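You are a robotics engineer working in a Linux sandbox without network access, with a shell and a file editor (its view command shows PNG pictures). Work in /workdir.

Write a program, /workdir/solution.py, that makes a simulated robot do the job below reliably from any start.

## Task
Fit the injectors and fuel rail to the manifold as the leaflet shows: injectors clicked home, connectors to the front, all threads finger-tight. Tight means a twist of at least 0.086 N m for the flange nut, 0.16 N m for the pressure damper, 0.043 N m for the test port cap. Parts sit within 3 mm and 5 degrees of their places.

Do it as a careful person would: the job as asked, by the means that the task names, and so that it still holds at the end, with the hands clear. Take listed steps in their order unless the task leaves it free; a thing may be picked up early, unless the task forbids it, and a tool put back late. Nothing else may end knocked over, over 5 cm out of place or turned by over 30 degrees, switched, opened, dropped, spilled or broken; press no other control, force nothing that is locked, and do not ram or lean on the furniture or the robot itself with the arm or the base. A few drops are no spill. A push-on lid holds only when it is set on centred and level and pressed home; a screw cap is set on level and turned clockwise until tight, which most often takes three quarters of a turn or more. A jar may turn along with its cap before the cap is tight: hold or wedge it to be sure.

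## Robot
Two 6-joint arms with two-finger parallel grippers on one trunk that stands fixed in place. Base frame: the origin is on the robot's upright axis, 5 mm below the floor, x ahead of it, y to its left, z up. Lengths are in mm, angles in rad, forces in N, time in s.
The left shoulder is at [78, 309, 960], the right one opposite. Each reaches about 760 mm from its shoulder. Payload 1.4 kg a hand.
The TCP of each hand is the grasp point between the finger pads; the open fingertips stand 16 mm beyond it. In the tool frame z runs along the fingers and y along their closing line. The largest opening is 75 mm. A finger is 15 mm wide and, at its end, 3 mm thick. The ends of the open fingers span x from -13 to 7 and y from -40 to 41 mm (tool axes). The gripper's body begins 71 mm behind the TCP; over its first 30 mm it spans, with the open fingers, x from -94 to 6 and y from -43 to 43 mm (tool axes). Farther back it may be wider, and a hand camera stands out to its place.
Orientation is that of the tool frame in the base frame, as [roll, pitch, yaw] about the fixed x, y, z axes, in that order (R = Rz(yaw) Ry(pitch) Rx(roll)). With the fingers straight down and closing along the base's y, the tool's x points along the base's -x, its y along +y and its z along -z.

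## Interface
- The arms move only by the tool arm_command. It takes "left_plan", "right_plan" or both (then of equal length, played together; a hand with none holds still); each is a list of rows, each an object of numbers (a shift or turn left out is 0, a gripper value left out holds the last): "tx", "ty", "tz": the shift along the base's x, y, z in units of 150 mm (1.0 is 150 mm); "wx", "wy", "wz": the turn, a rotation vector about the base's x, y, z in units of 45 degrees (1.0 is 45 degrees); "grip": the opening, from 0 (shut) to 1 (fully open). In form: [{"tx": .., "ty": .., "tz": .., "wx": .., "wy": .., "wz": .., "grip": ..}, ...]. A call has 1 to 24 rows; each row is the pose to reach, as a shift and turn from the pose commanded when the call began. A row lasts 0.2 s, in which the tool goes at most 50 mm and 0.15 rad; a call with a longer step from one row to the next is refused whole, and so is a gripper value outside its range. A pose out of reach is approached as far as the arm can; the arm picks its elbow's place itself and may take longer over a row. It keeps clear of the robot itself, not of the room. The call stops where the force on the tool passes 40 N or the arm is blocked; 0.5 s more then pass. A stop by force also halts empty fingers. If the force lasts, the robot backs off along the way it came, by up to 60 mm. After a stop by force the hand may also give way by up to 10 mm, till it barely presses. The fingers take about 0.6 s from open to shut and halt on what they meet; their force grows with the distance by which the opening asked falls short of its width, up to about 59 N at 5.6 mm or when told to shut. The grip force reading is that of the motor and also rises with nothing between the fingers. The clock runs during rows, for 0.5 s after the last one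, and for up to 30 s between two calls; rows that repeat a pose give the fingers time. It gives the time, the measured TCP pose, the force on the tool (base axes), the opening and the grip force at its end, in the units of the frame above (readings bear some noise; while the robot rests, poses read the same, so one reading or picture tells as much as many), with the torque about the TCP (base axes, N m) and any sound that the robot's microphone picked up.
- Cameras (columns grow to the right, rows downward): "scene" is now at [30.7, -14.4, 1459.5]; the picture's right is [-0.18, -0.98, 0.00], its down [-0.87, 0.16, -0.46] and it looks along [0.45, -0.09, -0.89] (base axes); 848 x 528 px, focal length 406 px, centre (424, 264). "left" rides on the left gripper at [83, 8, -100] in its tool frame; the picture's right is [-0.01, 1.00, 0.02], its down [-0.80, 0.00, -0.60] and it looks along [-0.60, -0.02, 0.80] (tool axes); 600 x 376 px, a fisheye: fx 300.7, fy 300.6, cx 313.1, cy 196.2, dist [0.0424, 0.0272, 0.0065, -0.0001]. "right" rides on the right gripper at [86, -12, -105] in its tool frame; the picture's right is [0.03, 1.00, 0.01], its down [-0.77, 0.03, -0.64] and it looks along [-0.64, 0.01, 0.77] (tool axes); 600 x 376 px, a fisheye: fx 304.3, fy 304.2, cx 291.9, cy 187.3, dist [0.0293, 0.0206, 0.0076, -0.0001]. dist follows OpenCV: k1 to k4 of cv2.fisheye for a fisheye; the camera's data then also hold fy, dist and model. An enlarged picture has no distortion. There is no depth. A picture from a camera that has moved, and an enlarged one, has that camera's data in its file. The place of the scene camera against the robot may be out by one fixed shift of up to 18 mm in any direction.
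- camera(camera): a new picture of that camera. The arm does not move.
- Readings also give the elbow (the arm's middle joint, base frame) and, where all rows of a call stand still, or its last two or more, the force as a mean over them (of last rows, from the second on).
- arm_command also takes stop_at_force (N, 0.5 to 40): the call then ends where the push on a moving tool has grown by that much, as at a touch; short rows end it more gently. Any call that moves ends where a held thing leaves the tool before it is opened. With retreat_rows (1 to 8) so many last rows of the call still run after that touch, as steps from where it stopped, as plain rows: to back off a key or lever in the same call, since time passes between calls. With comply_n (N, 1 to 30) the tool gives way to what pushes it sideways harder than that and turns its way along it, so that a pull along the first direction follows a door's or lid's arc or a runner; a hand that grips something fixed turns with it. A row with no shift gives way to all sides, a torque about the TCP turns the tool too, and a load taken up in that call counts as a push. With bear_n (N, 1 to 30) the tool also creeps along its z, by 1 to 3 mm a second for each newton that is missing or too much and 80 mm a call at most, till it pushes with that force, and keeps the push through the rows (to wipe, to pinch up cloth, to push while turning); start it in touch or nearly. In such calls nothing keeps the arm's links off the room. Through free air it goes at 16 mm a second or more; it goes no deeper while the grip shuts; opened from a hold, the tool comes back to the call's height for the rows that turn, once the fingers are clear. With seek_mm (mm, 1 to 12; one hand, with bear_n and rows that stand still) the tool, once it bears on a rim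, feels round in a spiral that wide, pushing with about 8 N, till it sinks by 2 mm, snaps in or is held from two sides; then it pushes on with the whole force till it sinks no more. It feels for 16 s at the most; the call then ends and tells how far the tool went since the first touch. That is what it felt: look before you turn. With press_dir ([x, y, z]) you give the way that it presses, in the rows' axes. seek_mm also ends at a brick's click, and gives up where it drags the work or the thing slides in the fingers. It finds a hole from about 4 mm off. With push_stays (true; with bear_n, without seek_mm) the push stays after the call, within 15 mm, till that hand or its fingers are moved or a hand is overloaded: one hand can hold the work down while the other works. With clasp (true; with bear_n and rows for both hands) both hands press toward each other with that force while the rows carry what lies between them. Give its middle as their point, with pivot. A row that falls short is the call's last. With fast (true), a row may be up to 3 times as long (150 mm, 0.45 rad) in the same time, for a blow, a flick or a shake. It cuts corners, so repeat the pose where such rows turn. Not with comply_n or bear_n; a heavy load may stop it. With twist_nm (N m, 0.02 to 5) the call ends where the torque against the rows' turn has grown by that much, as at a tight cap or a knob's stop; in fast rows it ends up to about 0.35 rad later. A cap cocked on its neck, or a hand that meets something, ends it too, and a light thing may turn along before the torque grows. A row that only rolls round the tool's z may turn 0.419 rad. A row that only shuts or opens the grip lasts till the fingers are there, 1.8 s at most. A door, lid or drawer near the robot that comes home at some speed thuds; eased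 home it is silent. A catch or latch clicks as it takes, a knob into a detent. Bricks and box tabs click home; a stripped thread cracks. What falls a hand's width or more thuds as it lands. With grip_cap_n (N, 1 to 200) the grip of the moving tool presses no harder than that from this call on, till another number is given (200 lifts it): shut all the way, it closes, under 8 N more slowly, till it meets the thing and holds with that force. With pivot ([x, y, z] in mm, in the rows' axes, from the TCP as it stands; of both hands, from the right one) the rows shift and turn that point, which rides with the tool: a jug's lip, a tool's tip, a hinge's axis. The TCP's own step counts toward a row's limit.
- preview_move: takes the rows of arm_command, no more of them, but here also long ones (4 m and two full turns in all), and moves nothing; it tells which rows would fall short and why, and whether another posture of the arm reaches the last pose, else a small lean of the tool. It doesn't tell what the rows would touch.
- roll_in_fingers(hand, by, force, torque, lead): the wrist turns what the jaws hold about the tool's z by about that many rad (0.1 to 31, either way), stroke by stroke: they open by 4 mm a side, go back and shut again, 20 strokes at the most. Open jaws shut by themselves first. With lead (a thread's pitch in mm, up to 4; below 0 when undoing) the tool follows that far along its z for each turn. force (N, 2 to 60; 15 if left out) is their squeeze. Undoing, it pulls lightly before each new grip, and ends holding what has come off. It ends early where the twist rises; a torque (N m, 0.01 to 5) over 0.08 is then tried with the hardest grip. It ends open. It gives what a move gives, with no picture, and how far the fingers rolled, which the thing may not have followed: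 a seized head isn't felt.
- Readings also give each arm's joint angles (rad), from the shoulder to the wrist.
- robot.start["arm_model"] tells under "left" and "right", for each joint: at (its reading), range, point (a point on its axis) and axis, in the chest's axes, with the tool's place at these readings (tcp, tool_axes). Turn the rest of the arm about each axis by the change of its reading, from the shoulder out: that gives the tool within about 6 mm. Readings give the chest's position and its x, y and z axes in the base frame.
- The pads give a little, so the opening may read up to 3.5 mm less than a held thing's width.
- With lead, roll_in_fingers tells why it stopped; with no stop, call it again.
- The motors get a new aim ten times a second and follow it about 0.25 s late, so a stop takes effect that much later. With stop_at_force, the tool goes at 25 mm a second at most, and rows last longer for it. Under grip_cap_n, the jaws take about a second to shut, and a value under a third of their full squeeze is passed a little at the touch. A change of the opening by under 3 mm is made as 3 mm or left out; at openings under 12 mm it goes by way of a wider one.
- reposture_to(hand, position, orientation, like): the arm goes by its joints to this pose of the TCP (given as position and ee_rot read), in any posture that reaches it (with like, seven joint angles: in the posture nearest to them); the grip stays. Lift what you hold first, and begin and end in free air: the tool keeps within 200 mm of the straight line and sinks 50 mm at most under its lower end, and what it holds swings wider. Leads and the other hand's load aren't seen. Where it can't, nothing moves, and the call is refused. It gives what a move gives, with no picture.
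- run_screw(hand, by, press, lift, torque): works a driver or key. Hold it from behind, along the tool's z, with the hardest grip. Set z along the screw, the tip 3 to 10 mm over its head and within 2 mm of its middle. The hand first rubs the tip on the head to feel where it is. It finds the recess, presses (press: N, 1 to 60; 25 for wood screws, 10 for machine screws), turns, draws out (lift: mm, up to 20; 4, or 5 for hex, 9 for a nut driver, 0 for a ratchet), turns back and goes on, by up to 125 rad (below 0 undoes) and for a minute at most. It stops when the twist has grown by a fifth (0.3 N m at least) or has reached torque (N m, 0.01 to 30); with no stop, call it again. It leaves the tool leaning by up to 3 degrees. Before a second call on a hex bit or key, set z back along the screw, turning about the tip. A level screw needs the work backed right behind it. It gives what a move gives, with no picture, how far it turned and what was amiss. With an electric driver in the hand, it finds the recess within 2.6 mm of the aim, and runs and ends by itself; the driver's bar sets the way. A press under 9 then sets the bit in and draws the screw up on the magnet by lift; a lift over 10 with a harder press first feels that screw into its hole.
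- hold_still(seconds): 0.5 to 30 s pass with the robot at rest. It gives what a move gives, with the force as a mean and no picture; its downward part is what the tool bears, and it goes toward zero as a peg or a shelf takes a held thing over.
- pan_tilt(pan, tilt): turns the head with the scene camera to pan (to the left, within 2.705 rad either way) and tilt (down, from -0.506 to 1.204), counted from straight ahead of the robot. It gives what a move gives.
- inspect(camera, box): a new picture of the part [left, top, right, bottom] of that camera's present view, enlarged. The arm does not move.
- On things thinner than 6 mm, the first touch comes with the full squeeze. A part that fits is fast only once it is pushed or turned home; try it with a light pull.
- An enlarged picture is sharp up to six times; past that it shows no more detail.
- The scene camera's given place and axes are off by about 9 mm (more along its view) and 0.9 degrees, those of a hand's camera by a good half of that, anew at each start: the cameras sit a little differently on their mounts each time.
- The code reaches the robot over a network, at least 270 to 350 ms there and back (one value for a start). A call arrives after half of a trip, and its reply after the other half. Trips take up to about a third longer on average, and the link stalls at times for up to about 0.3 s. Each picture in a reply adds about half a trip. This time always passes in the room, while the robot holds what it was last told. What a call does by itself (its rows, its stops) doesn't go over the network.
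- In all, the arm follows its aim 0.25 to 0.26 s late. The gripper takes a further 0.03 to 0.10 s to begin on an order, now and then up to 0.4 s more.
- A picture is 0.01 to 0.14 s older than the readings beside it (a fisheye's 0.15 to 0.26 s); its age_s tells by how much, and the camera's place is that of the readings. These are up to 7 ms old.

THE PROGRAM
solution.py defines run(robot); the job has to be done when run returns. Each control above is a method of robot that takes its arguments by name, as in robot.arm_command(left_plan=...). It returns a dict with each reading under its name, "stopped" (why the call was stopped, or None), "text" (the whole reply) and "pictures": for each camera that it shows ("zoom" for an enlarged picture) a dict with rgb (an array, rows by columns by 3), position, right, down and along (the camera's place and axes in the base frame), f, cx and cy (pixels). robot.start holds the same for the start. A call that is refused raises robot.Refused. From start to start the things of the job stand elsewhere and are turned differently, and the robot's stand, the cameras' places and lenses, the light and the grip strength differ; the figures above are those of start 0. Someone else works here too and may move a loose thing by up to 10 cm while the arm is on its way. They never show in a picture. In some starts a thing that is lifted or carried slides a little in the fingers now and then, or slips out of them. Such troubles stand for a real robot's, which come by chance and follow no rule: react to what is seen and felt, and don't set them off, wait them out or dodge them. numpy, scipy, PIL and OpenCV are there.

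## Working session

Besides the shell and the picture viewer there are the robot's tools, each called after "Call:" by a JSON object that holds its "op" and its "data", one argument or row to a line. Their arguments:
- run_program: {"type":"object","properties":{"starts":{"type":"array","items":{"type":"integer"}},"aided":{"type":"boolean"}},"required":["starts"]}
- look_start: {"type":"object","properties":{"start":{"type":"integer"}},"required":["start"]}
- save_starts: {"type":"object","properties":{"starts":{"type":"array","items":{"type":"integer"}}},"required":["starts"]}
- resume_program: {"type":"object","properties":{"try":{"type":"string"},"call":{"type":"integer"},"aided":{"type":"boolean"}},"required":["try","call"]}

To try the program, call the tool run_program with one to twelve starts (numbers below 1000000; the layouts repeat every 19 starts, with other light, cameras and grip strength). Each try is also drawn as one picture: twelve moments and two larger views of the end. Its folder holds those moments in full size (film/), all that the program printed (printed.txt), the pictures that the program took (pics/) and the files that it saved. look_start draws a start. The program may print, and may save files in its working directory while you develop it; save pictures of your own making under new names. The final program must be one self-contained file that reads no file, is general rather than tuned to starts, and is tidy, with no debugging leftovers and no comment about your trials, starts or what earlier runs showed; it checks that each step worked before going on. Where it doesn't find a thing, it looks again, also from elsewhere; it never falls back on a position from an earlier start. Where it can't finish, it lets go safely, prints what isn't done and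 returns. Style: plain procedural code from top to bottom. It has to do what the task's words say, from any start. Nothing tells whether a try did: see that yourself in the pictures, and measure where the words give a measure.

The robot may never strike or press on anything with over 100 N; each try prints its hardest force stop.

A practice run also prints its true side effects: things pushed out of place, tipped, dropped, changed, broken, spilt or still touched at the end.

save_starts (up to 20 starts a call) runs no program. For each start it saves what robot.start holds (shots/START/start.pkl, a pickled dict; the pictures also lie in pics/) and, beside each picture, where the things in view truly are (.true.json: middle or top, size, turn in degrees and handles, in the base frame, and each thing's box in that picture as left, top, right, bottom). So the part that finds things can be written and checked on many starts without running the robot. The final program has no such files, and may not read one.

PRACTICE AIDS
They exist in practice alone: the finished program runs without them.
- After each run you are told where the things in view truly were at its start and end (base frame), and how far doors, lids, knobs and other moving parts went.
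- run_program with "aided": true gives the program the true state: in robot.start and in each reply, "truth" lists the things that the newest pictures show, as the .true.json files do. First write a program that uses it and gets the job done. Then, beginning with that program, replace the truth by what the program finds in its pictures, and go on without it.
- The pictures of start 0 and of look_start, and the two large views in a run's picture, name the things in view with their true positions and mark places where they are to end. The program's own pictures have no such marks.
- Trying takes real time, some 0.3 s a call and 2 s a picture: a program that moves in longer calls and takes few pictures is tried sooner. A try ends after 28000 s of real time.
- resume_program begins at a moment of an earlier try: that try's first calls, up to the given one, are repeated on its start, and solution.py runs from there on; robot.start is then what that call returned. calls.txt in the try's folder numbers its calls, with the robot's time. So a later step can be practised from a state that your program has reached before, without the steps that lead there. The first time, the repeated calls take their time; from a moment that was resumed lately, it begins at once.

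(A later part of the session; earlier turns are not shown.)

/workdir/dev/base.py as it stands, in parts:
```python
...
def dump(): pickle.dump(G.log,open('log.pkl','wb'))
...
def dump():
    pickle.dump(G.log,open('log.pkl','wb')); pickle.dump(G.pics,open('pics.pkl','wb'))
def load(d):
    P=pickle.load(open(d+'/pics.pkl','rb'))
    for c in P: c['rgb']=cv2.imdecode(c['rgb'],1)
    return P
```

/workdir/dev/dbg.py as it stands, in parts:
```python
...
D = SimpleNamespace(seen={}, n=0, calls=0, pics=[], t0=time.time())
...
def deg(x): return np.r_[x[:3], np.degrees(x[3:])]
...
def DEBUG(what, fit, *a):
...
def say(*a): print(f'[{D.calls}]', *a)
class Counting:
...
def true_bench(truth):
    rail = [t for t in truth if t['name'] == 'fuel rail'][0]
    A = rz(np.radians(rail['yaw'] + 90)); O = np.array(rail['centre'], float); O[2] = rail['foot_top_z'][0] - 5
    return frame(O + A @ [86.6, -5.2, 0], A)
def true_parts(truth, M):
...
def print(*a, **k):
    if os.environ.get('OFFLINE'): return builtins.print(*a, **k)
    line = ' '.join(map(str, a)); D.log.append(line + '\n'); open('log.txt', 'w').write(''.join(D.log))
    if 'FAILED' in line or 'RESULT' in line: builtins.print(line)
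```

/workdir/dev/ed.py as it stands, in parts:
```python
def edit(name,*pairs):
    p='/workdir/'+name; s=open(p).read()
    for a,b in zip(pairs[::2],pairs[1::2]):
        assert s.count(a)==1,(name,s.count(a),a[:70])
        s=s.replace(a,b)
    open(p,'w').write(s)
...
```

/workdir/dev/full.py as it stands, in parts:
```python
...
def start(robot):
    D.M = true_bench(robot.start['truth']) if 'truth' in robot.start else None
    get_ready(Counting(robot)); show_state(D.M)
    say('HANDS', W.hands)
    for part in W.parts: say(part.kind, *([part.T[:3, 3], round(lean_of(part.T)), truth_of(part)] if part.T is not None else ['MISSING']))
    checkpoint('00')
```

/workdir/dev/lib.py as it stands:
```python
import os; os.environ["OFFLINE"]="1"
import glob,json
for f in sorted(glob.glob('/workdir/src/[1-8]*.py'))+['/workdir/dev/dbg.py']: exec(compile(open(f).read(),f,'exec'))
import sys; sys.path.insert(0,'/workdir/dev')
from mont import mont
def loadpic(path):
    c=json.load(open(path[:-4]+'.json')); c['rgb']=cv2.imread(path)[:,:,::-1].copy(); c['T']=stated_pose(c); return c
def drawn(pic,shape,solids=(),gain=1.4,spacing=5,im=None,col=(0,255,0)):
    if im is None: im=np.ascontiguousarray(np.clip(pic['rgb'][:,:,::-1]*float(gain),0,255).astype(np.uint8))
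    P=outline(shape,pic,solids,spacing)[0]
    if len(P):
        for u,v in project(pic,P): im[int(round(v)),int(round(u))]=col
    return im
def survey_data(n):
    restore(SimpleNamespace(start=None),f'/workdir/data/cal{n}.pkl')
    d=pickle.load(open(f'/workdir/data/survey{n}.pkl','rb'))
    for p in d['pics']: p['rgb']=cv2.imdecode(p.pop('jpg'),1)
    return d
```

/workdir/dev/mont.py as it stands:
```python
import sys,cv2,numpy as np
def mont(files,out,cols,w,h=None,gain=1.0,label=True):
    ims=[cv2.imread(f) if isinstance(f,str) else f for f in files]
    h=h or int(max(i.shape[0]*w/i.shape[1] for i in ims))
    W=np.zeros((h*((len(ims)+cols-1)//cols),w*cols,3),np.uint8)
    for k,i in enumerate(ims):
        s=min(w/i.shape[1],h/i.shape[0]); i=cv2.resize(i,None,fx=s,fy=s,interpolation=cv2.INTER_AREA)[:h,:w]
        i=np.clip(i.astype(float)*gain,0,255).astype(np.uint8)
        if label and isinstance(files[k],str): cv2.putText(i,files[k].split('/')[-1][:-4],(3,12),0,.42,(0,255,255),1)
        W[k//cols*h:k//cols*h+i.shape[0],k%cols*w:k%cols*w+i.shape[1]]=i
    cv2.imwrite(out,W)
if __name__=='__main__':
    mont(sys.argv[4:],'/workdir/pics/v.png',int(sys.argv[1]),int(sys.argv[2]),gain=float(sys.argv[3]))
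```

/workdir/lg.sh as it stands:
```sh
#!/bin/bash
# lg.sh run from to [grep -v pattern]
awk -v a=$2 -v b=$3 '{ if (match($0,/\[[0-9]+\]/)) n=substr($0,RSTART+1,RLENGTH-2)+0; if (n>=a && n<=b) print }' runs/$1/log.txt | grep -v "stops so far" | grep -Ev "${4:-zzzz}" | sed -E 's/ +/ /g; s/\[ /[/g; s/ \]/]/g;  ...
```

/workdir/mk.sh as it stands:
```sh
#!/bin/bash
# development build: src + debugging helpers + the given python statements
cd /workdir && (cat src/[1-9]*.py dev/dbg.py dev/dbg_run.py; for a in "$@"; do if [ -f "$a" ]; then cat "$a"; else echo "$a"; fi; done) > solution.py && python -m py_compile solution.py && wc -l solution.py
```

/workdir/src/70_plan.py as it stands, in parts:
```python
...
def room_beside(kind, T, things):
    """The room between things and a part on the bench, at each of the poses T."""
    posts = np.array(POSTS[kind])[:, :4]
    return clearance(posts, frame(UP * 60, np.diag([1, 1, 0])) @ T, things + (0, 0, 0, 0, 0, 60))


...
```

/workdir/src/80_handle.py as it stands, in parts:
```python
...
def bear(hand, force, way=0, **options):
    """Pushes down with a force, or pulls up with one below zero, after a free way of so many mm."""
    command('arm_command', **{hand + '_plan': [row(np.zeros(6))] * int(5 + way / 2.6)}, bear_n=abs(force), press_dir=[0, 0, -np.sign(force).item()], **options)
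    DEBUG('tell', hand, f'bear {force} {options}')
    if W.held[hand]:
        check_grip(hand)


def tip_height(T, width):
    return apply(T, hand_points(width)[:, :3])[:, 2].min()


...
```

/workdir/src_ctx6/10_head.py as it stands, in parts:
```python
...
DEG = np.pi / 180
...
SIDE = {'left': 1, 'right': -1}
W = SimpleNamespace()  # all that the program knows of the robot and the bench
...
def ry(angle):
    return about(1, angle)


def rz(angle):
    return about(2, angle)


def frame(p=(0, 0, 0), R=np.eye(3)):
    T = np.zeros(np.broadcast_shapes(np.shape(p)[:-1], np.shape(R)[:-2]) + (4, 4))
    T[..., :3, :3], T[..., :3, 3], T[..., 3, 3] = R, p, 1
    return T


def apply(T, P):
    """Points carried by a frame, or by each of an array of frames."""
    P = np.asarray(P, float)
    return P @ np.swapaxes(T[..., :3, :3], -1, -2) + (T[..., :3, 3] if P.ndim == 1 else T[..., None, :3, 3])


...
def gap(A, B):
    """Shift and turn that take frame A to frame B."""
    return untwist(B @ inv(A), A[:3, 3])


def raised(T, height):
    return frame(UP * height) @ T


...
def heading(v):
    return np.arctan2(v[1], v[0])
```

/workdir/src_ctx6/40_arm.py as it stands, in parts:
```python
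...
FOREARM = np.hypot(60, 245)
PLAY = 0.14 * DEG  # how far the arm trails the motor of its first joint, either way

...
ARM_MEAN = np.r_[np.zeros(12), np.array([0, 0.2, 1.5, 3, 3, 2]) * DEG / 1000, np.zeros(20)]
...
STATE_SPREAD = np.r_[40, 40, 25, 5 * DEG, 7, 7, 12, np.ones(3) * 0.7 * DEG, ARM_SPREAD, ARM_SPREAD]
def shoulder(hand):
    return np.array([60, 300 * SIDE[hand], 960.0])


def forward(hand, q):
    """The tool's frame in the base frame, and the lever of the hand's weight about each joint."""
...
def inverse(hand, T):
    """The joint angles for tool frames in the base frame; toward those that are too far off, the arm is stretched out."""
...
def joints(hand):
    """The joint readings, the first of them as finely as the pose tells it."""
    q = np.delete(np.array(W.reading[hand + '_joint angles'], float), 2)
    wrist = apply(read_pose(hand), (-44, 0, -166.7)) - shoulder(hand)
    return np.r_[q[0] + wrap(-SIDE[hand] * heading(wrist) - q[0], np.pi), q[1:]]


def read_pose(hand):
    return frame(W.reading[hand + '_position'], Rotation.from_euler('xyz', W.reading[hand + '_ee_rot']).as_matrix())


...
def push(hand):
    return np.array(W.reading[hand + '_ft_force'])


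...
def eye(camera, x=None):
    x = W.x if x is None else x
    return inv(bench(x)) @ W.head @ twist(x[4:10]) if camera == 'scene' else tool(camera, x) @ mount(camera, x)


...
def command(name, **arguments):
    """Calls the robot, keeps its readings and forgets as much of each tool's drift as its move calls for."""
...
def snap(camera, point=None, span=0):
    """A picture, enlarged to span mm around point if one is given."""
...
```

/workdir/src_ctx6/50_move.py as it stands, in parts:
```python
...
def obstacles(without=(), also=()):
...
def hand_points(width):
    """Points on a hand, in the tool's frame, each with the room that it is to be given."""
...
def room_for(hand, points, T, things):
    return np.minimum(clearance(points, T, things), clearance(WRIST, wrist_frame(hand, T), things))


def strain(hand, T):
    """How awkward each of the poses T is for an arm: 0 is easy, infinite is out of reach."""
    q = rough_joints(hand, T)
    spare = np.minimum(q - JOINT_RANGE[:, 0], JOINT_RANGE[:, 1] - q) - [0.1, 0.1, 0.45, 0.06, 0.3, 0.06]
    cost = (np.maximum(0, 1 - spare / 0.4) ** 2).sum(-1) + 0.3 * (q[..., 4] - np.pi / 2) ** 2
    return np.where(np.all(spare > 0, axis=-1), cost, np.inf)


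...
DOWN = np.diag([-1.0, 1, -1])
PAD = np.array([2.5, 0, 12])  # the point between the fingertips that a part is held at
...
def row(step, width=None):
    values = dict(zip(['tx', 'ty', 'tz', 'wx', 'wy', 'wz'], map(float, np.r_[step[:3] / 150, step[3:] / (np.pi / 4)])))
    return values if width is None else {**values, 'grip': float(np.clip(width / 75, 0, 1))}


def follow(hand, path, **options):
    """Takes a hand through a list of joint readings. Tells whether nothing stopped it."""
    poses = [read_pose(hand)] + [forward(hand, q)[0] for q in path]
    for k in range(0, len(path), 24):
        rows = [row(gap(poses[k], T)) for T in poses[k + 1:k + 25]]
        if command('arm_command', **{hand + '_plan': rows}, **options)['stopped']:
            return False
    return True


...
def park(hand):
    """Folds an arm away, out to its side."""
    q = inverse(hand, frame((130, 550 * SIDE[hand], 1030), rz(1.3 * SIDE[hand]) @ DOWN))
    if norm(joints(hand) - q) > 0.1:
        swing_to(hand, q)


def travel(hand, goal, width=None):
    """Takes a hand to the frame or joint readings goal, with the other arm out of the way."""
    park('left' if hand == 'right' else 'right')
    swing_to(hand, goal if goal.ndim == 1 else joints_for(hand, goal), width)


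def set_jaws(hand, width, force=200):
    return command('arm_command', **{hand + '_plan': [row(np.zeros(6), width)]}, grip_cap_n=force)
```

```bash
cd /workdir && ./lg.sh 043_start76 478 508 | cut -c1-170; echo; ./lg.sh 043_start86 486 506 glide| cut -c1-170;  echo; ./lg.sh 043_start84 542 560 glide| cut -c1-170
```

```text
 [478] locate injector o77 q=0.5 n=490 [-2.4 1.3 -0.2 -0.2 0.1 0.0] [-52.1 246.7 6.1]
[480] shut pad [-52.1 247.0 68.4] F [-1.9 -2.5 -0.1] w 12.0 g 59.0
 [484] held injector o78 q=0.49/0.4 n=477 [-0.1 0.0 0.0 -1.1 -0.3 -1.4] w 12.0 
[484] hover err [-0.5 0.8 -10.5 0.3 0.0 -1.5]
 [488] held injector o79 q=0.50/0.5 n=476 [0.0 0.0 -0.1 -0.1 0.0 -0.0] w 12.0 
[488] hover err [0.7 -1.7 -5.3 -0.0 -0.0 -0.5]
 [492] held injector o80 q=0.50/0.4 n=472 [0.0 -0.0 0.0 0.0 0.0 0.0] w 12.0 
[492] hover err [-0.6 0.7 -2.4 -0.0 -0.2 0.5]
[493] bear 5 {} pad [3.0 -131.8 104.1] F [-3.7 0.4 5.] w 12.0 g 58.6 part [2.9 -131.1 41.8] axis [-0.3 -0.6]
[494] bear 14 {} pad [6.4 -131.4 101.6] F [-7.0 -0.6 14.7] w 12.0 g 58.6 part [7.6 -130.5 39.4] axis [-1.5 -0.8]
[495] bear 20 {} pad [7.9 -131.3 100.5] F [-11.4 -2.1 18.9] w 12.0 g 59.2 part [9.5 -130.4 38.3] axis [-1.9 -0.8]
[496] bear 26 {} pad [9.0 -131.2 98.1] F [-14.3 -2.6 24.7] w 12.2 g 58.9 part [10.9 -130.3 35.9] axis [-2.2 -0.8]
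[497] bear 30 {} pad [23.3 -129.0 98.0] F [-3.2 -0.9 14.1] w 12.2 g 59.0 part [29.2 -127.4 36.0] axis [-5.8 -1.4]
[498] bear 30 {} pad [40.6 -125.8 86.5] F [2.6 0.2 11.6] w 12.2 g 58.8 part [51.5 -123.3 25.3] axis [-10.4 -2.2]
Trouble: the injector did not click
[498] TROUBLE the injector did not click ['fit_part:1778', 'click_home:1732']
Trouble: the injector does not come up
[502] TROUBLE the injector does not come up ['free_hands:1849', 'put_aside:1671', 'set_down:1612', 'lift:1537']
 [507] held injector o81 q=0.20/0.2 n=508 [0.7 -0.4 -1.0 -0.8 0.7 -0.7] w 12.2 
Trouble: the injector sits badly in the fingers
[507] TROUBLE the injector sits badly in the fingers ['free_hands:1849', 'put_aside:1671', 'set_down:1619', 'line_up:1560']

 [489] held injector o84 q=0.49/0.5 n=443 [0.0 0.0 -0.0 -0.1 -0.0 -0.0] w 12.2 
[489] hover err [-0.8 -2.0 2. -0.4 -0. -0.0]
 [493] held injector o85 q=0.50/0.5 n=445 [-0. -0.0 -0.0 0.0 -0.0 -0.0] w 12.2 
[493] hover err [-0.3 1.0 -1.6 0.2 0.1 0.0]
[494] bear 5 {} pad [2.5 -131.4 119.7] F [-0.1 -2.3 5.9] w 12.2 g 59.2 part [4.3 -131.7 58.2] axis [-1.5 0.1]
[495] stopped: stopped in row 5 (left hand): it sank and bears again, or is held from two sides
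[495] text: the left tool went since the first touch: [0.3, 1.3, -17.4]
[495] bear 6 {'seek_mm': 3} pad [2.7 -129.7 103.4] F [-0.6 1.3 1.4] w 12.2 g 59.1 part [5.5 -130.0 41.9] axis [-2.4 0.0]
[496] bear 14 {} pad [6.4 -130.9 99.5] F [-4.8 2.7 10.4] w 12.2 g 59.4 part [11.1 -131.6 38.2] axis [-4.2 0.4]
[497] bear 20 {} pad [10.6 -131.0 97.2] F [-9.8 4.4 17.2] w 12.2 g 59.3 part [18.0 -131.7 36.2] axis [-6.7 0.5]
[498] bear 26 {} pad [14.2 -131.4 95.2] F [-13.9 4.6 22.7] w 12.2 g 59.4 part [23.7 -132.0 34.4] axis [-8.6 0.3]
[499] bear 30 {} pad [26.5 -137.5 89.8] F [1.1 1.6 14.8] w 12.6 g 58.5 part [38.8 -141.4 29.7] axis [-11.3 3.3]
[500] bear 30 {} pad [28.5 -135.8 82.5] F [-6.9 8.4 26.8] w 12.6 g 59.1 part [41.6 -138.7 22.5] axis [-12.0 2.5]
Trouble: the injector did not click
[500] TROUBLE the injector did not click ['fit_part:1778', 'click_home:1732']
Trouble: the injector does not come up
[504] TROUBLE the injector does not come up ['free_hands:1849', 'put_aside:1671', 'set_down:1612', 'lift:1537']

 [545] held injector o83 q=0.46/0.4 n=505 [0. 0.1 0.0 -0.0 0.0 0.1] w 12.1 
[545] hover err [-0.6 -0.9 -2.4 -0.1 0.0 -0.0]
 [549] held injector o84 q=0.47/0.4 n=507 [-0.0 0.0 0.0 -0.0 -0.1 -0.0] w 12.1 
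[549] hover err [0.1 -0.1 0.2 -0.1 -0.0 0.1]
[550] bear 5 {} pad [2.5 -42.3 103.9] F [-1.2 -0.6 5.4] w 12.1 g 50.6 part [3.0 -41.8 41.2] axis [-0.9 -0.3]
[551] bear 14 {} pad [5.1 -43.0 101.8] F [-6.5 4.8 12.5] w 12.1 g 50.9 part [7. -42.6 39.1] axis [-2.1 -0.2]
[552] bear 20 {} pad [9.3 -43.9 99.4] F [-10.2 5.9 18.5] w 12.1 g 51.2 part [12.9 -43.6 36.8] axis [-3.7 -0.1]
[553] bear 26 {} pad [12.3 -43.9 97.5] F [-12.6 7.2 24.1] w 12.1 g 50.7 part [17.5 -43.4 35.0] axis [-5.2 -0.3]
[554] bear 30 {} pad [26.8 -51.2 92.8] F [1.5 2.8 13.3] w 12.5 g 50.7 part [36.3 -53.2 30.9] axis [-9.0 1.8]
[555] bear 30 {} pad [33.5 -50.6 81.1] F [-3. 7.3 26.9] w 12.3 g 51.0 part [44.6 -52.6 19.4] axis [-10.5 1.8]
Trouble: the injector did not click
[555] TROUBLE the injector did not click ['fit_part:1778', 'click_home:1732']
Trouble: the injector does not come up
[559] TROUBLE the injector does not come up ['free_hands:1849', 'put_aside:1671', 'set_down:1612', 'lift:1537']
```

```bash
cd /workdir && cat dev/dbg.py
```

```text
# ---------------------------------------------------------------- development only
import pickle, time, os
np.set_printoptions(precision=2, suppress=True, linewidth=200)
D = SimpleNamespace(seen={}, n=0, calls=0, pics=[], t0=time.time())
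VERBOSE, DEADLINE = False, 2700
def deg(x): return np.r_[x[:3], np.degrees(x[3:])]
def overlay(name, pic, shape, solids=()):
    im = np.ascontiguousarray(np.clip(pic['rgb'][:, :, ::-1] * 1.4, 0, 255).astype(np.uint8))
    P = outline(shape, pic, solids, 5)[0]
    if len(P):
        for u, v in project(pic, P): im[int(round(v)), int(round(u))] = (0, 255, 0)
    D.n += 1
    cv2.imwrite(f'o{D.n:03d}_{name}.jpg', im, [cv2.IMWRITE_JPEG_QUALITY, 92])
def truth_of(part, T=None):
    """nearest true thing of that kind, in my bench frame corrected by the true one"""
    if getattr(D, 'M', None) is None: return ''
    T = part.T if T is None else T
    ts = [(apply(inv(D.M), t['centre']), t) for t in getattr(D, 'truth', []) if KINDS.get(t['name']) == part.kind]
    if not ts: return ''
    p, t = min(ts, key=lambda e: norm(e[0] - middle_of(part, T)))
    return f"TRUE {p[:2]} foot {t['foot_top_z'][0] - D.M[2, 3]:.0f} yaw {wrap(t['yaw'] - heading(D.M[:3, 0]) / DEG, 360):.0f}"
def DEBUG(what, fit, *a):
    if what == 'learn':
        if norm(fit.x) > 4.5 or not a[1] or VERBOSE: print(f'  [{D.calls}] learn q={fit.quality:.2f} n={fit.count} |x|={norm(fit.x):.1f}', deg(untwist(fit.T, a[0])), 'sd', np.sqrt(np.diag(fit.spread))[:3], '' if a[1] else 'REJECTED')
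    elif what == 'locate':
        overlay('locate_' + a[0].kind, a[1], moved(SHAPES[a[0].kind], fit.T))
        print(f'  [{D.calls}] locate {a[0].kind} o{D.n} q={fit.quality:.2f} n={fit.count}', deg(gap(a[0].T, fit.T)), fit.T[:3, 3])
    elif what == 'held':
        hand = [h for h in SIDE if W.held[h] is a[0]][0]
        overlay('held_' + a[0].kind, a[1], moved(a[2], fit.T))
        print(f'  [{D.calls}] held {a[0].kind} o{D.n} q={a[3][0].quality:.2f}/{a[3][1].quality:.2f} n={fit.count}', deg(gap(a[0].in_hand, inv(tool(hand)) @ fit.T)), 'w', opening(hand), 'SLID' if fit is a[3][1] else '')
    elif what == 'identify':
        if fit.score > 0.3:
            if not os.environ.get('OFFLINE'): overlay('identify_' + fit.kind, a[0], moved(SHAPES[fit.kind], fit.T))
            print(f'  [{D.calls}] identify {fit.kind} o{D.n} score={fit.score:.2f} q={fit.quality:.2f} share={fit.share:.2f}', fit.T[:3, 3], 'axis', fit.T[:3, 2])
    elif what == 'glide':
        if norm(push(fit)) > 10: say('  glide force', push(fit), 'short', deg(gap(tool(fit), a[0])), 'q', joints(fit))
    elif what == 'feel': say('FEEL', round(a[0], 2), 'dF', round(a[1], 1), 'at', tool(fit)[:2, 3])
    elif what == 'tell': tell(fit, a[0])
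    elif what == 'hover': say('hover err', deg(fit))
    elif what == 'check': say('CHECK', fit.kind, fit.T[:3, 3], 'tilt', np.degrees(fit.T[:2, 2]), 'yaw', round(np.degrees(heading(fit.T[:3, 0])), 1), truth_of(fit))
    elif what == 'carry':
        T0, T1 = fit.part.T @ fit.grip, fit.place @ fit.grip
        say('PLAN', fit.part.kind, fit.part.T[:3, 3], '->', fit.place[:3, 3], fit.hand, f'cost {fit.cost:.2f} width {fit.width} tilts {180 - lean_of(T0):.0f} {180 - lean_of(T1):.0f} az {heading(T0[:3, 1]) / DEG - 90:.0f} {heading(T1[:3, 1]) / DEG - 90:.0f}', 'NUDGE' if fit.nudged else 'final' if fit.final else 'SHIFT' if fit.pinch else 'RELAY', 'real', round(time.time() - D.t0))
    elif what == 'trouble':
        import traceback; say('TROUBLE', fit, [f'{f.name}:{f.lineno}' for f in traceback.extract_tb(fit.__traceback__)][1:]); D.troubles.append(f'{D.calls}: {fit}')
D.troubles = []
def say(*a): print(f'[{D.calls}]', *a)
class Counting:
    def __init__(self, robot): self.robot, self.start, self.Refused = robot, robot.start, getattr(robot, 'Refused', KeyError)
    def __getattr__(self, name):
        def call(**k):
            D.calls += 1
            if time.time() - D.t0 > DEADLINE and name == 'arm_command': raise TimeoutError()
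            r = getattr(self.robot, name)(**k)
            if 'truth' in r:
                D.truth = r['truth']
                for t in D.truth: D.seen[t['name'], tuple(np.round(t['centre']))] = t
            if r.get('stopped'): say('stopped:', r['stopped'])
            extra = [l for l in r['text'].split('\n') if 'out of reach' in l or not l.startswith(('time', 'left', 'right', 'chest', 'head', 'truth', 'pictures', 'stopped', 'stops so far'))]
            extra = [l for l in extra if l.strip()]
            if extra and name not in ('camera', 'inspect'): say('  text:', ' | '.join(extra)[:400])
            return r
        return call
def checkpoint(name):
    state = {k: v for k, v in vars(W).items() if k != 'robot'}
    state['true_M'] = getattr(D, 'M', None); state['lenses'] = {c: {k: v for k, v in p.items() if isinstance(k, str) and k != 'tones'} for c, p in W.lenses.items()}
    pickle.dump((state, D.calls, D.n), open(f'ck_{name}.pkl', 'wb')); say('CHECKPOINT', name, 'real', round(time.time() - D.t0))
def restore(robot, path):
    state, D.calls, D.n = pickle.load(open(path, 'rb'))
    W.slack = {'left': 0, 'right': 0}; W.leaflet = frame((300, 0, 0)); W.fallen = False; W.lost_at = MIDDLE; vars(W).update(state); [vars(p).update({'shunned': [], 'clicked': False, **vars(p)}) for p in getattr(W, 'parts', [])]; W.robot = Counting(robot); D.M = state.get('true_M')
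    if len(W.x) == 82:
        keep = np.r_[0:46, 48:84]; x, P = np.zeros(86), np.diag(STATE_SPREAD ** 2); x[keep] = W.x; P[np.ix_(keep, keep)] = W.P; W.x, W.P = x, P
def tell(hand, label=''):
    r = W.reading; T = tool(hand)
    say(label, 'pad', apply(T, PAD), 'F', bench()[:3, :3].T @ r[hand + '_ft_force'], 'tq', np.array(r[hand + '_ft_torque']), 'w', opening(hand), 'g', r[hand + '_grip_force'],
        *(['part', (T @ W.held[hand].in_hand)[:3, 3], 'axis', np.degrees((T @ W.held[hand].in_hand)[:2, 2])] if W.held[hand] else []))
KINDS = {'injector seal': 'seal', 'rail spacer': 'spacer', 'flange nut': 'nut', 'test port cap': 'cap', 'pressure damper': 'damper', 'orange injector': 'injector', 'fuel rail': 'rail'}
def true_bench(truth):
    rail = [t for t in truth if t['name'] == 'fuel rail'][0]
    A = rz(np.radians(rail['yaw'] + 90)); O = np.array(rail['centre'], float); O[2] = rail['foot_top_z'][0] - 5
    return frame(O + A @ [86.6, -5.2, 0], A)
def true_parts(truth, M):
    parts = []
    for t in truth:
        if t['name'] in KINDS:
            kind = KINDS[t['name']]; p = apply(inv(M), t['centre']); yaw = np.radians(t['yaw']) - heading(M[:3, 0])
            T = frame((*p[:2], 0), rz(yaw + (np.pi / 6 if kind == 'nut' else 0)))
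            if kind == 'rail': T = frame(RAIL_STAND)
            if kind == 'injector':
                R = rz(yaw - np.pi / 2); T = frame(np.r_[p[:2], 4.5] - R @ [8, 0, 0], R)
            parts.append(SimpleNamespace(kind=kind, T=T, in_hand=None, home=False))
    return parts
def begin_aided(robot):
    W.robot, W.reading = Counting(robot), robot.start
    W.lenses = robot.start['pictures']; W.head = stated_pose(W.lenses['scene'])
    W.mounts = {hand: inv(read_pose(hand)) @ stated_pose(W.lenses[hand]) for hand in SIDE}
    W.held = {hand: None for hand in SIDE}; W.slack = {'left': 0, 'right': 0}
    M = D.M = true_bench(robot.start['truth'])
    W.x = np.r_[M[:3, 3], heading(M[:3, 0]), np.zeros(6), ARM_MEAN, ARM_MEAN]; W.P = np.diag(STATE_SPREAD ** 2)
    W.parts = true_parts(robot.start['truth'], M)
    for hand in SIDE: park(hand)
    learn(lambda x: eye('scene', x), MANIFOLD, snap('scene', np.array([10, 30, 30.]), 340), np.array([40, 0, 40.]), [])
    snap('scene')
    W.parts = true_parts(D.truth, M)
    for hand in SIDE: calibrate(hand)
    if VERBOSE: show_state(M)
def show_state(M=None):
    sd = np.sqrt(np.diag(W.P))
    say('bench', W.x[:3], np.degrees(W.x[3]), 'sd', sd[:3], *(['true', M[:3, 3], np.degrees(heading(M[:3, 0]))] if M is not None else []))
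    for hand in SIDE:
        b = W.x[BLOCK[hand]][:36].reshape(6, 6)
        say(hand, 'off', np.degrees(b[0]), 'slope', np.degrees(b[1]), 'sag', np.degrees(b[2]) * 1000, 'mount', deg(b[4]), 'foot', deg(b[5]), 'stretch', W.x[BLOCK[hand]][36:])


D.log = []
import builtins
def print(*a, **k):
    if os.environ.get('OFFLINE'): return builtins.print(*a, **k)
    line = ' '.join(map(str, a)); D.log.append(line + '\n'); open('log.txt', 'w').write(''.join(D.log))
    if 'FAILED' in line or 'RESULT' in line: builtins.print(line)
```

```bash
cd /workdir && cat > /tmp/x1.py <<'EOF'
def run(robot):
    W.robot, W.reading = Counting(robot), robot.start
    W.lenses = robot.start['pictures']; W.held = dict.fromkeys(SIDE); W.slack = dict.fromkeys(SIDE, 0); W.leaflet = frame((300, 0, 0)); W.hands = list(SIDE)
    M = D.M = true_bench(robot.start['truth'])
    W.x = np.r_[M[:3, 3], heading(M[:3, 0]), np.zeros(6), ARM_MEAN, ARM_MEAN]; W.P = np.diag(STATE_SPREAD ** 2)
    W.parts = true_parts(robot.start['truth'], M)
    for hand in SIDE: park(hand)
    snap('scene'); W.parts = true_parts(D.truth, M)
    hand = 'right'; data = []
    for r, tilt, az in [(330, 0, 0), (450, 10, 0), (450, 0, 60), (540, 30, 0), (540, 20, -50), (620, 45, 0)]:
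        best = None
        for sw in np.arange(-40, 20, 2) * DEG:
            p = shoulder(hand) + rz(sw) @ [r, 0, 0]; p[2] = M[2, 3] + 14
            T = inv(M) @ frame(p, rz(sw + az * DEG) @ ry(-tilt * DEG) @ DOWN)
            room = room_beside('damper', frame(T[None, :3, 3] * (1, 1, 0)), obstacles())[0] + room_for(hand, hand_points(0), raised(T, 20), obstacles()) - abs(sw)
            if best is None or room > best[0]: best = room, T
        T = best[1]; say('pose', r, tilt, az, best[0], strain(hand, T))
        if strain(hand, T) == np.inf: continue
        travel(hand, raised(T, 25)); set_jaws(hand, 0, 10); bear(hand, 3, 45)
        total = np.zeros(6); rec = []
        def go(step):
            nonlocal total
            res = command('arm_command', **{hand + '_plan': [row(step * k) for k in (.5, 1, 1, 1)]}); total = total + step
            rec.append((total.copy(), read_pose(hand), joints(hand), push(hand), np.array(W.reading[hand + '_ft_torque']), res['stopped']))
            say(total[:3], read_pose(hand)[:3, 3], push(hand), W.reading[hand + '_ft_torque'])
        go(np.zeros(6))
        for k in range(10):
            go(np.r_[0, 0, -3., 0, 0, 0])
            if norm(push(hand)) > 22: break
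        for s in ([3, 0], [-6, 0], [3, 4], [0, -8], [0, 4]): go(np.r_[s, 0., 0, 0, 0])
        data.append(rec)
        command('arm_command', **{hand + '_plan': [row(np.r_[0, 0, k * 15., 0, 0, 0]) for k in range(1, 5)]})
    pickle.dump(data, open('stiff.pkl', 'wb'))
EOF
./mk.sh /tmp/x1.py
```

```text
2101 solution.py
```

Call:
{"op": "run_program", "data": {
  "starts": [4],
  "aided": true
}}

```text
start 4: the program crashed; ended at 6 s after 3 calls; force stops 0; side effects: none; picture: runs/044_start4/film.png
truly, at the start (base frame, mm): injector seal middle [435.0, -188.0, 749.0], turned -23.0 degrees; injector seal middle [370.0, -321.0, 749.0], turned 144.0 degrees; injector seal middle [607.0, 305.0, 749.0], turned -89.0 degrees; injector seal middle [453.0, -264.0, 749.0], turned 109.0 degrees; fuel rail middle [331.0, 50.0, 771.0], turned -91.0 degrees; rail spacer middle [620.0, -113.0, 755.0], turned -72.0 degrees; orange injector middle [367.0, 297.0, 785.0], turned -161.0 degrees; orange injector middle [415.0, 297.0, 785.0], turned -173.0 degrees; orange injector middle [458.0, 296.0, 785.0], turned -155.0 degrees; orange injector middle [506.0, 296.0, 785.0], turned -169.0 degrees; flange nut middle [568.0, 496.0, 748.0], turned 116.0 degrees; flange nut middle [360.0, 474.0, 748.0], turned -111.0 degrees; pressure damper middle [566.0, -135.0, 761.0], turned -78.0 degrees; test port cap middle [389.0, 456.0, 751.0], turned -155.0 degrees
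truly, at the end (base frame, mm): injector seal middle [435.0, -188.0, 749.0], turned -23.0 degrees; injector seal middle [370.0, -321.0, 749.0], turned 144.0 degrees; injector seal middle [607.0, 305.0, 749.0], turned -89.0 degrees; injector seal middle [453.0, -264.0, 749.0], turned 109.0 degrees; fuel rail middle [331.0, 50.0, 771.0], turned -91.0 degrees; rail spacer middle [620.0, -113.0, 755.0], turned -72.0 degrees; orange injector middle [367.0, 297.0, 785.0], turned -161.0 degrees; orange injector middle [415.0, 297.0, 785.0], turned -173.0 degrees; orange injector middle [458.0, 296.0, 785.0], turned -155.0 degrees; orange injector middle [506.0, 296.0, 785.0], turned -169.0 degrees; flange nut middle [568.0, 496.0, 748.0], turned 116.0 degrees; flange nut middle [360.0, 474.0, 748.0], turned -111.0 degrees; pressure damper middle [566.0, -135.0, 761.0], turned -78.0 degrees; test port cap middle [389.0, 456.0, 751.0], turned -155.0 degrees
Traceback (most recent call last):
  File "solution.py", line 2076, in run
    snap('scene'); W.parts = true_parts(D.truth, M)
    ~~~~^^^^^^^^^
  File "solution.py", line 642, in snap
    return {**pic, 'T': eye(camera)}
                        ~~~^^^^^^^^
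  File "solution.py", line 598, in eye
    return inv(bench(x)) @ W.head @ twist(x[4:10]) if camera == 'scene' else tool(camera, x) @ mount(camera, x)
                           ^^^^^^
AttributeError: 'types.SimpleNamespace' object has no attribute 'head'. Did you mean: 'held'?
```

```bash
cd /workdir && sed -i "s/snap('scene'); W.parts/command('camera', camera='scene'); W.parts/" /tmp/x1.py && ./mk.sh /tmp/x1.py
```

```text
2101 solution.py
```

Call:
{"op": "run_program", "data": {
  "starts": [4],
  "aided": true
}}

```text
start 4: the program ran to its end; ended at 183 s after 93 calls; force stops 0; side effects: none; picture: runs/045_start4/film.png
truly, at the start (base frame, mm): injector seal middle [435.0, -188.0, 749.0], turned -23.0 degrees; injector seal middle [370.0, -321.0, 749.0], turned 144.0 degrees; injector seal middle [607.0, 305.0, 749.0], turned -89.0 degrees; injector seal middle [453.0, -264.0, 749.0], turned 109.0 degrees; fuel rail middle [331.0, 50.0, 771.0], turned -91.0 degrees; rail spacer middle [620.0, -113.0, 755.0], turned -72.0 degrees; orange injector middle [367.0, 297.0, 785.0], turned -161.0 degrees; orange injector middle [415.0, 297.0, 785.0], turned -173.0 degrees; orange injector middle [458.0, 296.0, 785.0], turned -155.0 degrees; orange injector middle [506.0, 296.0, 785.0], turned -169.0 degrees; flange nut middle [568.0, 496.0, 748.0], turned 116.0 degrees; flange nut middle [360.0, 474.0, 748.0], turned -111.0 degrees; pressure damper middle [566.0, -135.0, 761.0], turned -78.0 degrees; test port cap middle [389.0, 456.0, 751.0], turned -155.0 degrees
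truly, at the end (base frame, mm): injector seal middle [435.0, -188.0, 749.0], turned -23.0 degrees; injector seal middle [370.0, -321.0, 749.0], turned 144.0 degrees; injector seal middle [607.0, 305.0, 749.0], turned -89.0 degrees; injector seal middle [453.0, -264.0, 749.0], turned 109.0 degrees; fuel rail middle [331.0, 50.0, 771.0], turned -91.0 degrees; rail spacer middle [620.0, -113.0, 755.0], turned -72.0 degrees; orange injector middle [367.0, 297.0, 785.0], turned -161.0 degrees; orange injector middle [415.0, 297.0, 785.0], turned -173.0 degrees; orange injector middle [458.0, 296.0, 785.0], turned -155.0 degrees; orange injector middle [506.0, 296.0, 785.0], turned -169.0 degrees; flange nut middle [568.0, 496.0, 748.0], turned 116.0 degrees; flange nut middle [360.0, 474.0, 748.0], turned -111.0 degrees; pressure damper middle [566.0, -135.0, 761.0], turned -78.0 degrees; test port cap middle [389.0, 456.0, 751.0], turned -155.0 degrees; carb cleaner can middle [844.0, -521.0, 851.0], turned -99.0 degrees; leaflet middle [792.0, 67.0, 875.0], turned -91.0 degrees
```

```bash
cd /workdir && ./lg.sh 045_start4 0 100 | cut -c1-110 | awk 'NR<=30 || /pose/'; cat > dev/stiff.py <<'EOF'
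exec(open('/workdir/dev/lib.py').read())
data=pickle.load(open('runs/045_start4/stiff.pkl','rb')); hand='right'
def jac(q):
    T,*near=forward(hand,q+1e-5*np.eye(7,6,-1))[0]
    return np.array([gap(T,p) for p in near]).T/1e-5
for rec in data:
    T0=rec[0][1]; E=[];TAU=[]
    for total,T,q,F,tq,st in rec:
        qc=inverse(hand,frame(total[:3])@T0); qr=inverse(hand,T)
        E.append(qc-qr); TAU.append(-jac(qr).T@np.r_[F/1000,tq])
    E,TAU=np.array(E),np.array(TAU)
    print(q,'K',np.array([np.polyfit(E[:,j],TAU[:,j],1)[0] for j in range(6)]).round(1),'r',np.array([np.corrcoef(E[:,j],TAU[:,j])[0,1] for j in range(6)]).round(2))
EOF
python dev/stiff.py
```

```text
[3] pose 330 0 0 37.8 3.913701843918321e-12
[6] bear 3 {} pad [-25.5 -309.1 3.4] F [-0.4 0.0 1.] w 0.0 g 0.0
[7] [0. 0. 0.] [391. -264.4 759.6] [0.5 0. 0.6] [0.0, 0.0, 0.0]
[8] [0. 0. -3.] [390.9 -264.7 757.8] [0.7 0.6 2.6] [0.0, 0.0, -0.0]
[9] [0. 0. -6.] [391.1 -264.2 756.8] [1.4 1.3 8.8] [0.03, -0.05, 0.0]
[10] [0. 0. -9.] [390.7 -264.1 756.1] [2. 0.8 15.] [-0.02, -0.05, 0.0]
[11] [0. 0. -12.] [390.6 -264.8 755.3] [1.9 1.2 21.5] [0.02, -0.07, 0.0]
[12] [0. 0. -15.] [389.1 -264.5 754.3] [0.8 0.8 25.5] [0.02, -0.13, 0.0]
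[13] [3. 0. -15.] [390.2 -264.1 754.5] [0.9 1.3 25.4] [-0.03, -0.11, 0.0]
[14] [-3. 0. -15.] [387.8 -263.7 753.9] [3.5 -0.5 25.4] [0.0, -0.07, 0.0]
[15] [0. 4. -15.] [388.1 -262.3 754.1] [1.6 -1. 24.6] [0.04, -0.13, 0.0]
[16] [0. -4. -15.] [388.3 -265.7 754.1] [3.5 0.6 24.6] [-0.01, -0.05, 0.0]
[17] [0. 0. -15.] [388.4 -263.6 754.] [3.2 -0.8 23.8] [0.04, -0.08, -0.0]
[18] pose 450 10 0 37.0 3.913701843918321e-12
[21] bear 3 {} pad [96.1 -342.5 2.7] F [-2.2 0.4 4.4] w 0.0 g 0.2
[22] [0. 0. 0.] [510.7 -301.8 760.1] [-0.4 -0.3 4.8] [0.0, 0.06, 0.0]
[23] [0. 0. -3.] [510.4 -301.4 759.4] [-0.1 -0.4 8.4] [0.05, 0.04, 0.0]
[24] [0. 0. -6.] [510.4 -301.3 758.6] [-1.5 -0.5 12.4] [0.02, 0.08, 0.0]
[25] [0. 0. -9.] [510.2 -302. 757.9] [-3. 0.6 16.2] [0.03, 0.16, 0.0]
[26] [0. 0. -12.] [510. -302.2 757.2] [-1.4 -0.1 22.1] [0.03, 0.16, 0.0]
[27] [3. 0. -12.] [510.4 -301.7 757.] [-2.5 0.3 20.3] [0.0, 0.2, 0.0]
[28] [-3. 0. -12.] [509.7 -301.8 757.1] [1.3 0.5 23.2] [0.02, 0.23, -0.0]
[29] [0. 4. -12.] [509.9 -299.5 757.2] [-1.9 -1.5 21.4] [0.07, 0.16, 0.0]
[30] [0. -4. -12.] [509.9 -303.7 756.9] [-0.7 1.5 23.2] [0.02, 0.27, -0.0]
[31] [0. 0. -12.] [509.8 -301.6 757.] [0.1 -0.3 23.7] [0.08, 0.27, -0.0]
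[32] pose 450 0 60 38.0 3.913701843918321e-12
[35] bear 3 {} pad [98.5 -345.1 1.2] F [-1.4 -0.2 2.] w 0.0 g 0.1
[36] [0. 0. 0.] [513.4 -300.1 758.2] [-0.7 -0.7 1.7] [0.0, 0.0, -0.0]
[37] [0. 0. -3.] [513.3 -300.2 757.7] [-1.3 0.5 6.2] [0.05, 0.01, -0.0]
[38] [0. 0. -6.] [513.3 -300.7 756.9] [0.1 -0.5 8.9] [0.05, -0.05, 0.0]
[49] pose 540 30 0 36.6 3.913701843918321e-12
[63] pose 540 20 -50 36.5 0.06257250572722865
[79] pose 620 45 0 37.7 3.913701843918321e-12
[ 0.1   0.7   1.85  0.61  1.56 -0.01] K [ 10.2 407.5 295.6  15.6   4.1   5.2] r [0.06 0.98 0.86 0.83 0.11 0.32]
[-0.    0.91  1.4   0.65  1.57 -0.  ] K [121.6 518.8 259.8  12.4  19.9  12.8] r [0.44 0.94 0.93 0.52 0.65 0.72]
[ 0.08  1.02  1.23  0.89  1.59 -0.96] K [337.7 367.1 301.1   9.7   6.1  10.9] r [0.78 0.98 0.79 0.54 0.49 0.41]
[ 0.    0.96  1.34  0.3   1.56 -0.  ] K [117.8 310.6 195.2  24.8  10.3   8.7] r [0.61 0.88 0.73 0.62 0.33 0.78]
[0.02 1.2  0.83 0.88 1.85 0.85] K [106.9 272.5 -23.9  15.   13.8  13.8] r [ 0.33  0.93 -0.12  0.39  0.61  0.66]
[0.   1.11 1.15 0.08 1.56 0.  ] K [130.6 377.6 107.   17.   16.8   9.3] r [0.46 0.96 0.29 0.38 0.55 0.73]
```

```bash
cd /workdir && ./lg.sh 045_start4 49 100 | cut -c1-110 ; grep -h "PLAN injector" runs/043_start{76,86,84}/log.txt | cut -c1-150
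```

```text
[49] pose 540 30 0 36.6 3.913701843918321e-12
[52] bear 3 {} pad [192.3 -337.0 7.8] F [-3.6 0.3 5.4] w 0.0 g 0.0
[53] [0. 0. 0.] [603.9 -298.1 766.1] [-3. -0.2 6.1] [0.01, 0.02, 0.0]
[54] [0. 0. -3.] [603.7 -298.6 765.1] [-2.4 0.2 8.4] [-0.03, 0.07, 0.0]
[55] [0. 0. -6.] [603.3 -298.8 764.4] [-4.4 0. 12.2] [0.01, 0.1, -0.0]
[56] [0. 0. -9.] [603. -298.4 763.3] [-8.4 -0.5 16.6] [0.0, 0.14, -0.0]
[57] [0. 0. -12.] [603.1 -297.9 762.3] [-10.8 -0.5 21.1] [0.0, 0.18, -0.0]
[58] [3. 0. -12.] [603.4 -298.3 762.3] [-9.4 -0.8 20.1] [0.0, 0.26, 0.0]
[59] [-3. 0. -12.] [602.8 -298.1 762.6] [-5.3 0.3 21.6] [0.01, 0.25, 0.0]
[60] [0. 4. -12.] [603.1 -295.7 762.6] [-9.4 -0.4 20.] [0.0, 0.18, 0.0]
[61] [0. -4. -12.] [603.1 -299.8 762.7] [-8.4 0.8 21.1] [-0.01, 0.21, -0.0]
[62] [0. 0. -12.] [603.1 -296.9 762.7] [-8.7 -0.1 18.9] [0.03, 0.18, 0.0]
[63] pose 540 20 -50 36.5 0.06257250572722865
[66] bear 3 {} pad [189.0 -344.3 4.8] F [1.1 -0.4 5.6] w 0.0 g 0.1
[67] [0. 0. 0.] [602.3 -301.7 762.9] [0.7 -1.1 6.] [0.07, 0.05, -0.0]
[68] [0. 0. -3.] [602.1 -302.4 762.1] [2.6 1.1 10.8] [0.07, 0.06, -0.0]
[69] [0. 0. -6.] [602.2 -302.2 761.5] [-4.3 0.3 11.1] [0.07, 0.05, -0.0]
[70] [0. 0. -9.] [601.8 -302.4 760.8] [1.3 0.8 15.9] [0.07, 0.11, 0.0]
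[71] [0. 0. -12.] [601.8 -302.4 760.3] [-2.2 0.9 17.2] [0.09, 0.1, -0.0]
[72] [0. 0. -15.] [601.7 -302.9 759.3] [-3. 0.9 19.7] [0.05, 0.13, -0.0]
[73] [0. 0. -18.] [601.3 -302.8 758.5] [-1.3 1.2 23.9] [0.06, 0.18, -0.0]
[74] [3. 0. -18.] [602.4 -303.2 758.6] [-2.5 0.3 24.6] [0.06, 0.22, -0.0]
[75] [-3. 0. -18.] [600. -303.8 758.6] [-1. 1.4 24.2] [0.02, 0.17, 0.0]
[76] [0. 4. -18.] [601. -301. 758.2] [-5.3 0.5 23.2] [0.05, 0.11, 0.0]
[77] [0. -4. -18.] [601. -304.9 758.7] [-1.4 2.5 23.8] [0.02, 0.14, -0.0]
[78] [0. 0. -18.] [600.8 -303.7 758.5] [-2.2 1. 24.1] [0.09, 0.15, -0.0]
[79] pose 620 45 0 37.7 3.913701843918321e-12
[82] bear 3 {} pad [274.8 -335.6 10.2] F [-3.0 1.3 4.9] w 0.0 g 0.0
[83] [0. 0. 0.] [684. -298.6 768.7] [-2.2 -0.1 6.7] [0.01, 0.05, 0.0]
[84] [0. 0. -3.] [683.8 -298.4 767.6] [-9.8 -0.1 9.3] [0.02, 0.05, -0.0]
[85] [0. 0. -6.] [683.6 -298.3 766.8] [-11.7 0.7 12.4] [0.02, 0.09, 0.0]
[86] [0. 0. -9.] [683.7 -298.4 765.9] [-9.6 0.3 17.2] [-0.02, 0.17, -0.0]
[87] [0. 0. -12.] [683.6 -298.1 765.] [-16. -0.4 22.] [0.04, 0.22, 0.0]
[88] [3. 0. -12.] [683.9 -297.4 764.3] [-16.6 -0.3 21.7] [0.01, 0.22, -0.0]
[89] [-3. 0. -12.] [683.2 -298.2 765.4] [-9. 0.6 18.2] [-0.02, 0.31, -0.0]
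[90] [0. 4. -12.] [683.5 -295.1 764.8] [-13.9 -0.5 19.7] [0.04, 0.28, 0.0]
[91] [0. -4. -12.] [683.4 -299.8 764.6] [-16.7 1.4 21.7] [-0.04, 0.25, -0.0]
[92] [0. 0. -12.] [683.4 -297.4 765.] [-11.1 0.5 20.8] [0.0, 0.3, 0.0]
[263] PLAN injector [ -3.52 245.71   5.03] -> [122.27  36.54  10.  ] left cost 12.66 width 27 tilts 48 48 az -13 -20 NUDGE real 507
[336] PLAN injector [-49.21 245.67   5.03] -> [  0.  132.   40.3] left cost 0.18 width 27 tilts 16 16 az -101 -30 final real 643
[368] PLAN injector [ 0.62 43.77 42.43] -> [ 0.  44.  40.3] left cost 1.05 width 27 tilts 36 36 az -91 20 final real 699
[396] PLAN injector [ 42.26 245.49   5.01] -> [  0.  -44.   40.3] left cost 1.13 width 27 tilts 40 40 az -85 -20 final real 751
[433] PLAN injector [ 88.31 245.37   5.  ] -> [-50. 245.   5.] left cost 4.44 width 27 tilts 24 24 az -48 70 RELAY real 815
[468] PLAN injector [-50.04 245.14   6.25] -> [   0.  -132.    40.3] right cost 1.09 width 27 tilts 40 40 az 51 10 final real 869
[281] PLAN injector [-49.63 245.5    5.04] -> [ 117.19 -101.16   10.  ] right cost 12.69 width 27 tilts 44 44 az 29 -0 NUDGE real 506
[358] PLAN injector [ 42.39 245.47   5.02] -> [  0.  132.   40.3] left cost 0.17 width 27 tilts 16 16 az -84 -20 final real 654
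[390] PLAN injector [ -3.58 245.62   5.04] -> [ 0.  44.  40.3] left cost 0.28 width 27 tilts 20 20 az -102 -20 final real 710
[426] PLAN injector [   0.43 -131.21   42.7 ] -> [  0.  -44.   40.3] right cost 0.17 width 27 tilts 16 16 az -30 60 final real 773
[463] PLAN injector [ 88.28 245.29   5.01] -> [   0.  -132.    40.3] left cost 2.89 width 27 tilts 52 52 az -89 -10 final real 833
[459] PLAN injector [ 42.33 245.26   5.01] -> [  0.  132.   40.3] left cost 0.27 width 27 tilts 20 20 az -64 -0 final real 821
[496] PLAN injector [ -3.37 245.51   5.02] -> [ 0.  44.  40.3] left cost 0.63 width 27 tilts 28 28 az -103 -20 final real 881
[524] PLAN injector [ 88.56 245.23   5.02] -> [  0.  -44.   40.3] left cost 1.79 width 27 tilts 48 48 az -88 -10 final real 925
```

```bash
cd /workdir && cat > /tmp/e.py <<'EOF'
exec(open('/workdir/dev/ed.py').read())
edit('src/40_arm.py', "PLAY = 0.14", "STIFFNESS = np.array([150e3, 350e3, 250e3, 15e3, 13e3, 10e3])  # N mm to the radian\nPLAY = 0.14")
edit('src/50_move.py', '''def follow(hand, path, **options):
    """Takes a hand through a list of joint readings. Tells whether nothing stopped it."""
    poses = [read_pose(hand)] + [forward(hand, q)[0] for q in path]
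''', '''def follow(hand, path, aim=None, **options):
    """Takes a hand through a list of joint readings, from where it is or from the aim that it has. Tells whether nothing stopped it."""
    poses = [read_pose(hand) if aim is None else forward(hand, aim)[0]] + [forward(hand, q)[0] for q in path]
''')
edit('src/80_handle.py', "def tip_height(", '''def press(hand, force):
    """Presses straight down, harder and harder up to a force or a click, and lets up. Each joint is asked for as much more as it yields."""
    start, part = read_pose(hand), W.held[hand]
    aim = first = inverse(hand, start)
    here, *near = apply(forward(hand, first + 1e-5 * np.eye(7, 6, -1))[0], PAD)[:, 2]
    yielding = (near - here) / 1e-5 / STIFFNESS
    for _ in range(14):
        more, moved_by = min(3, force - push(hand)[2]), gap(start, read_pose(hand))
        if more < 0.5 or norm(moved_by[:2]) > 5 or moved_by[2] < -14 or (part and part.clicked):
            break
        before, aim = aim, aim - more * yielding + 0.7 * (inverse(hand, raised(start, moved_by[2])) - inverse(hand, read_pose(hand)))
        if not follow(hand, np.linspace(before, aim, 4)[1:], before):
            return
        DEBUG('tell', hand, 'press')
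    follow(hand, np.linspace(aim, first, 9)[1:], aim)
    DEBUG('tell', hand, 'let up')


def tip_height(''')
s=open('/tmp/x1.py').read()
a=s.index("        total = np.zeros(6); rec"); b=s.index("        command('arm_command', **{hand + '_plan': [row(np.r_[0, 0, k * 15.")
s=s[:a]+"        T0=read_pose(hand); D.T0=T0; press(hand, 28)\n"+s[b:]
s=s.replace("(330, 0, 0), (450, 10, 0), (450, 0, 60), (540, 30, 0), (540, 20, -50), (620, 45, 0)","(400, 0, 60), (540, 30, 0), (540, 20, -50), (620, 50, 0)")
s+='''
def tell(hand,label=''): say(label, deg(gap(getattr(D,'T0',np.eye(4)), read_pose(hand))), push(hand), W.reading[hand+'_ft_torque'])
'''
open('/tmp/x2.py','w').write(s)
EOF
python /tmp/e.py; ./mk.sh /tmp/x2.py
```

```text
2111 solution.py
```

Call:
{"op": "run_program", "data": {
  "starts": [4],
  "aided": true
}}

```text
start 4: the program ran to its end; ended at 115 s after 57 calls; force stops 0; side effects: none; picture: runs/046_start4/film.png
truly, at the start (base frame, mm): injector seal middle [435.0, -188.0, 749.0], turned -23.0 degrees; injector seal middle [370.0, -321.0, 749.0], turned 144.0 degrees; injector seal middle [607.0, 305.0, 749.0], turned -89.0 degrees; injector seal middle [453.0, -264.0, 749.0], turned 109.0 degrees; fuel rail middle [331.0, 50.0, 771.0], turned -91.0 degrees; rail spacer middle [620.0, -113.0, 755.0], turned -72.0 degrees; orange injector middle [367.0, 297.0, 785.0], turned -161.0 degrees; orange injector middle [415.0, 297.0, 785.0], turned -173.0 degrees; orange injector middle [458.0, 296.0, 785.0], turned -155.0 degrees; orange injector middle [506.0, 296.0, 785.0], turned -169.0 degrees; flange nut middle [568.0, 496.0, 748.0], turned 116.0 degrees; flange nut middle [360.0, 474.0, 748.0], turned -111.0 degrees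; pressure damper middle [566.0, -135.0, 761.0], turned -78.0 degrees; test port cap middle [389.0, 456.0, 751.0], turned -155.0 degrees
truly, at the end (base frame, mm): injector seal middle [435.0, -188.0, 749.0], turned -23.0 degrees; injector seal middle [370.0, -321.0, 749.0], turned 144.0 degrees; injector seal middle [607.0, 305.0, 749.0], turned -89.0 degrees; injector seal middle [453.0, -264.0, 749.0], turned 109.0 degrees; fuel rail middle [331.0, 50.0, 771.0], turned -91.0 degrees; rail spacer middle [620.0, -113.0, 755.0], turned -72.0 degrees; orange injector middle [367.0, 297.0, 785.0], turned -161.0 degrees; orange injector middle [415.0, 297.0, 785.0], turned -173.0 degrees; orange injector middle [458.0, 296.0, 785.0], turned -155.0 degrees; orange injector middle [506.0, 296.0, 785.0], turned -169.0 degrees; flange nut middle [568.0, 496.0, 748.0], turned 116.0 degrees; flange nut middle [360.0, 474.0, 748.0], turned -111.0 degrees; pressure damper middle [566.0, -135.0, 761.0], turned -78.0 degrees; test port cap middle [389.0, 456.0, 751.0], turned -155.0 degrees; carb cleaner can middle [844.0, -521.0, 851.0], turned -99.0 degrees; leaflet middle [792.0, 67.0, 875.0], turned -91.0 degrees
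```

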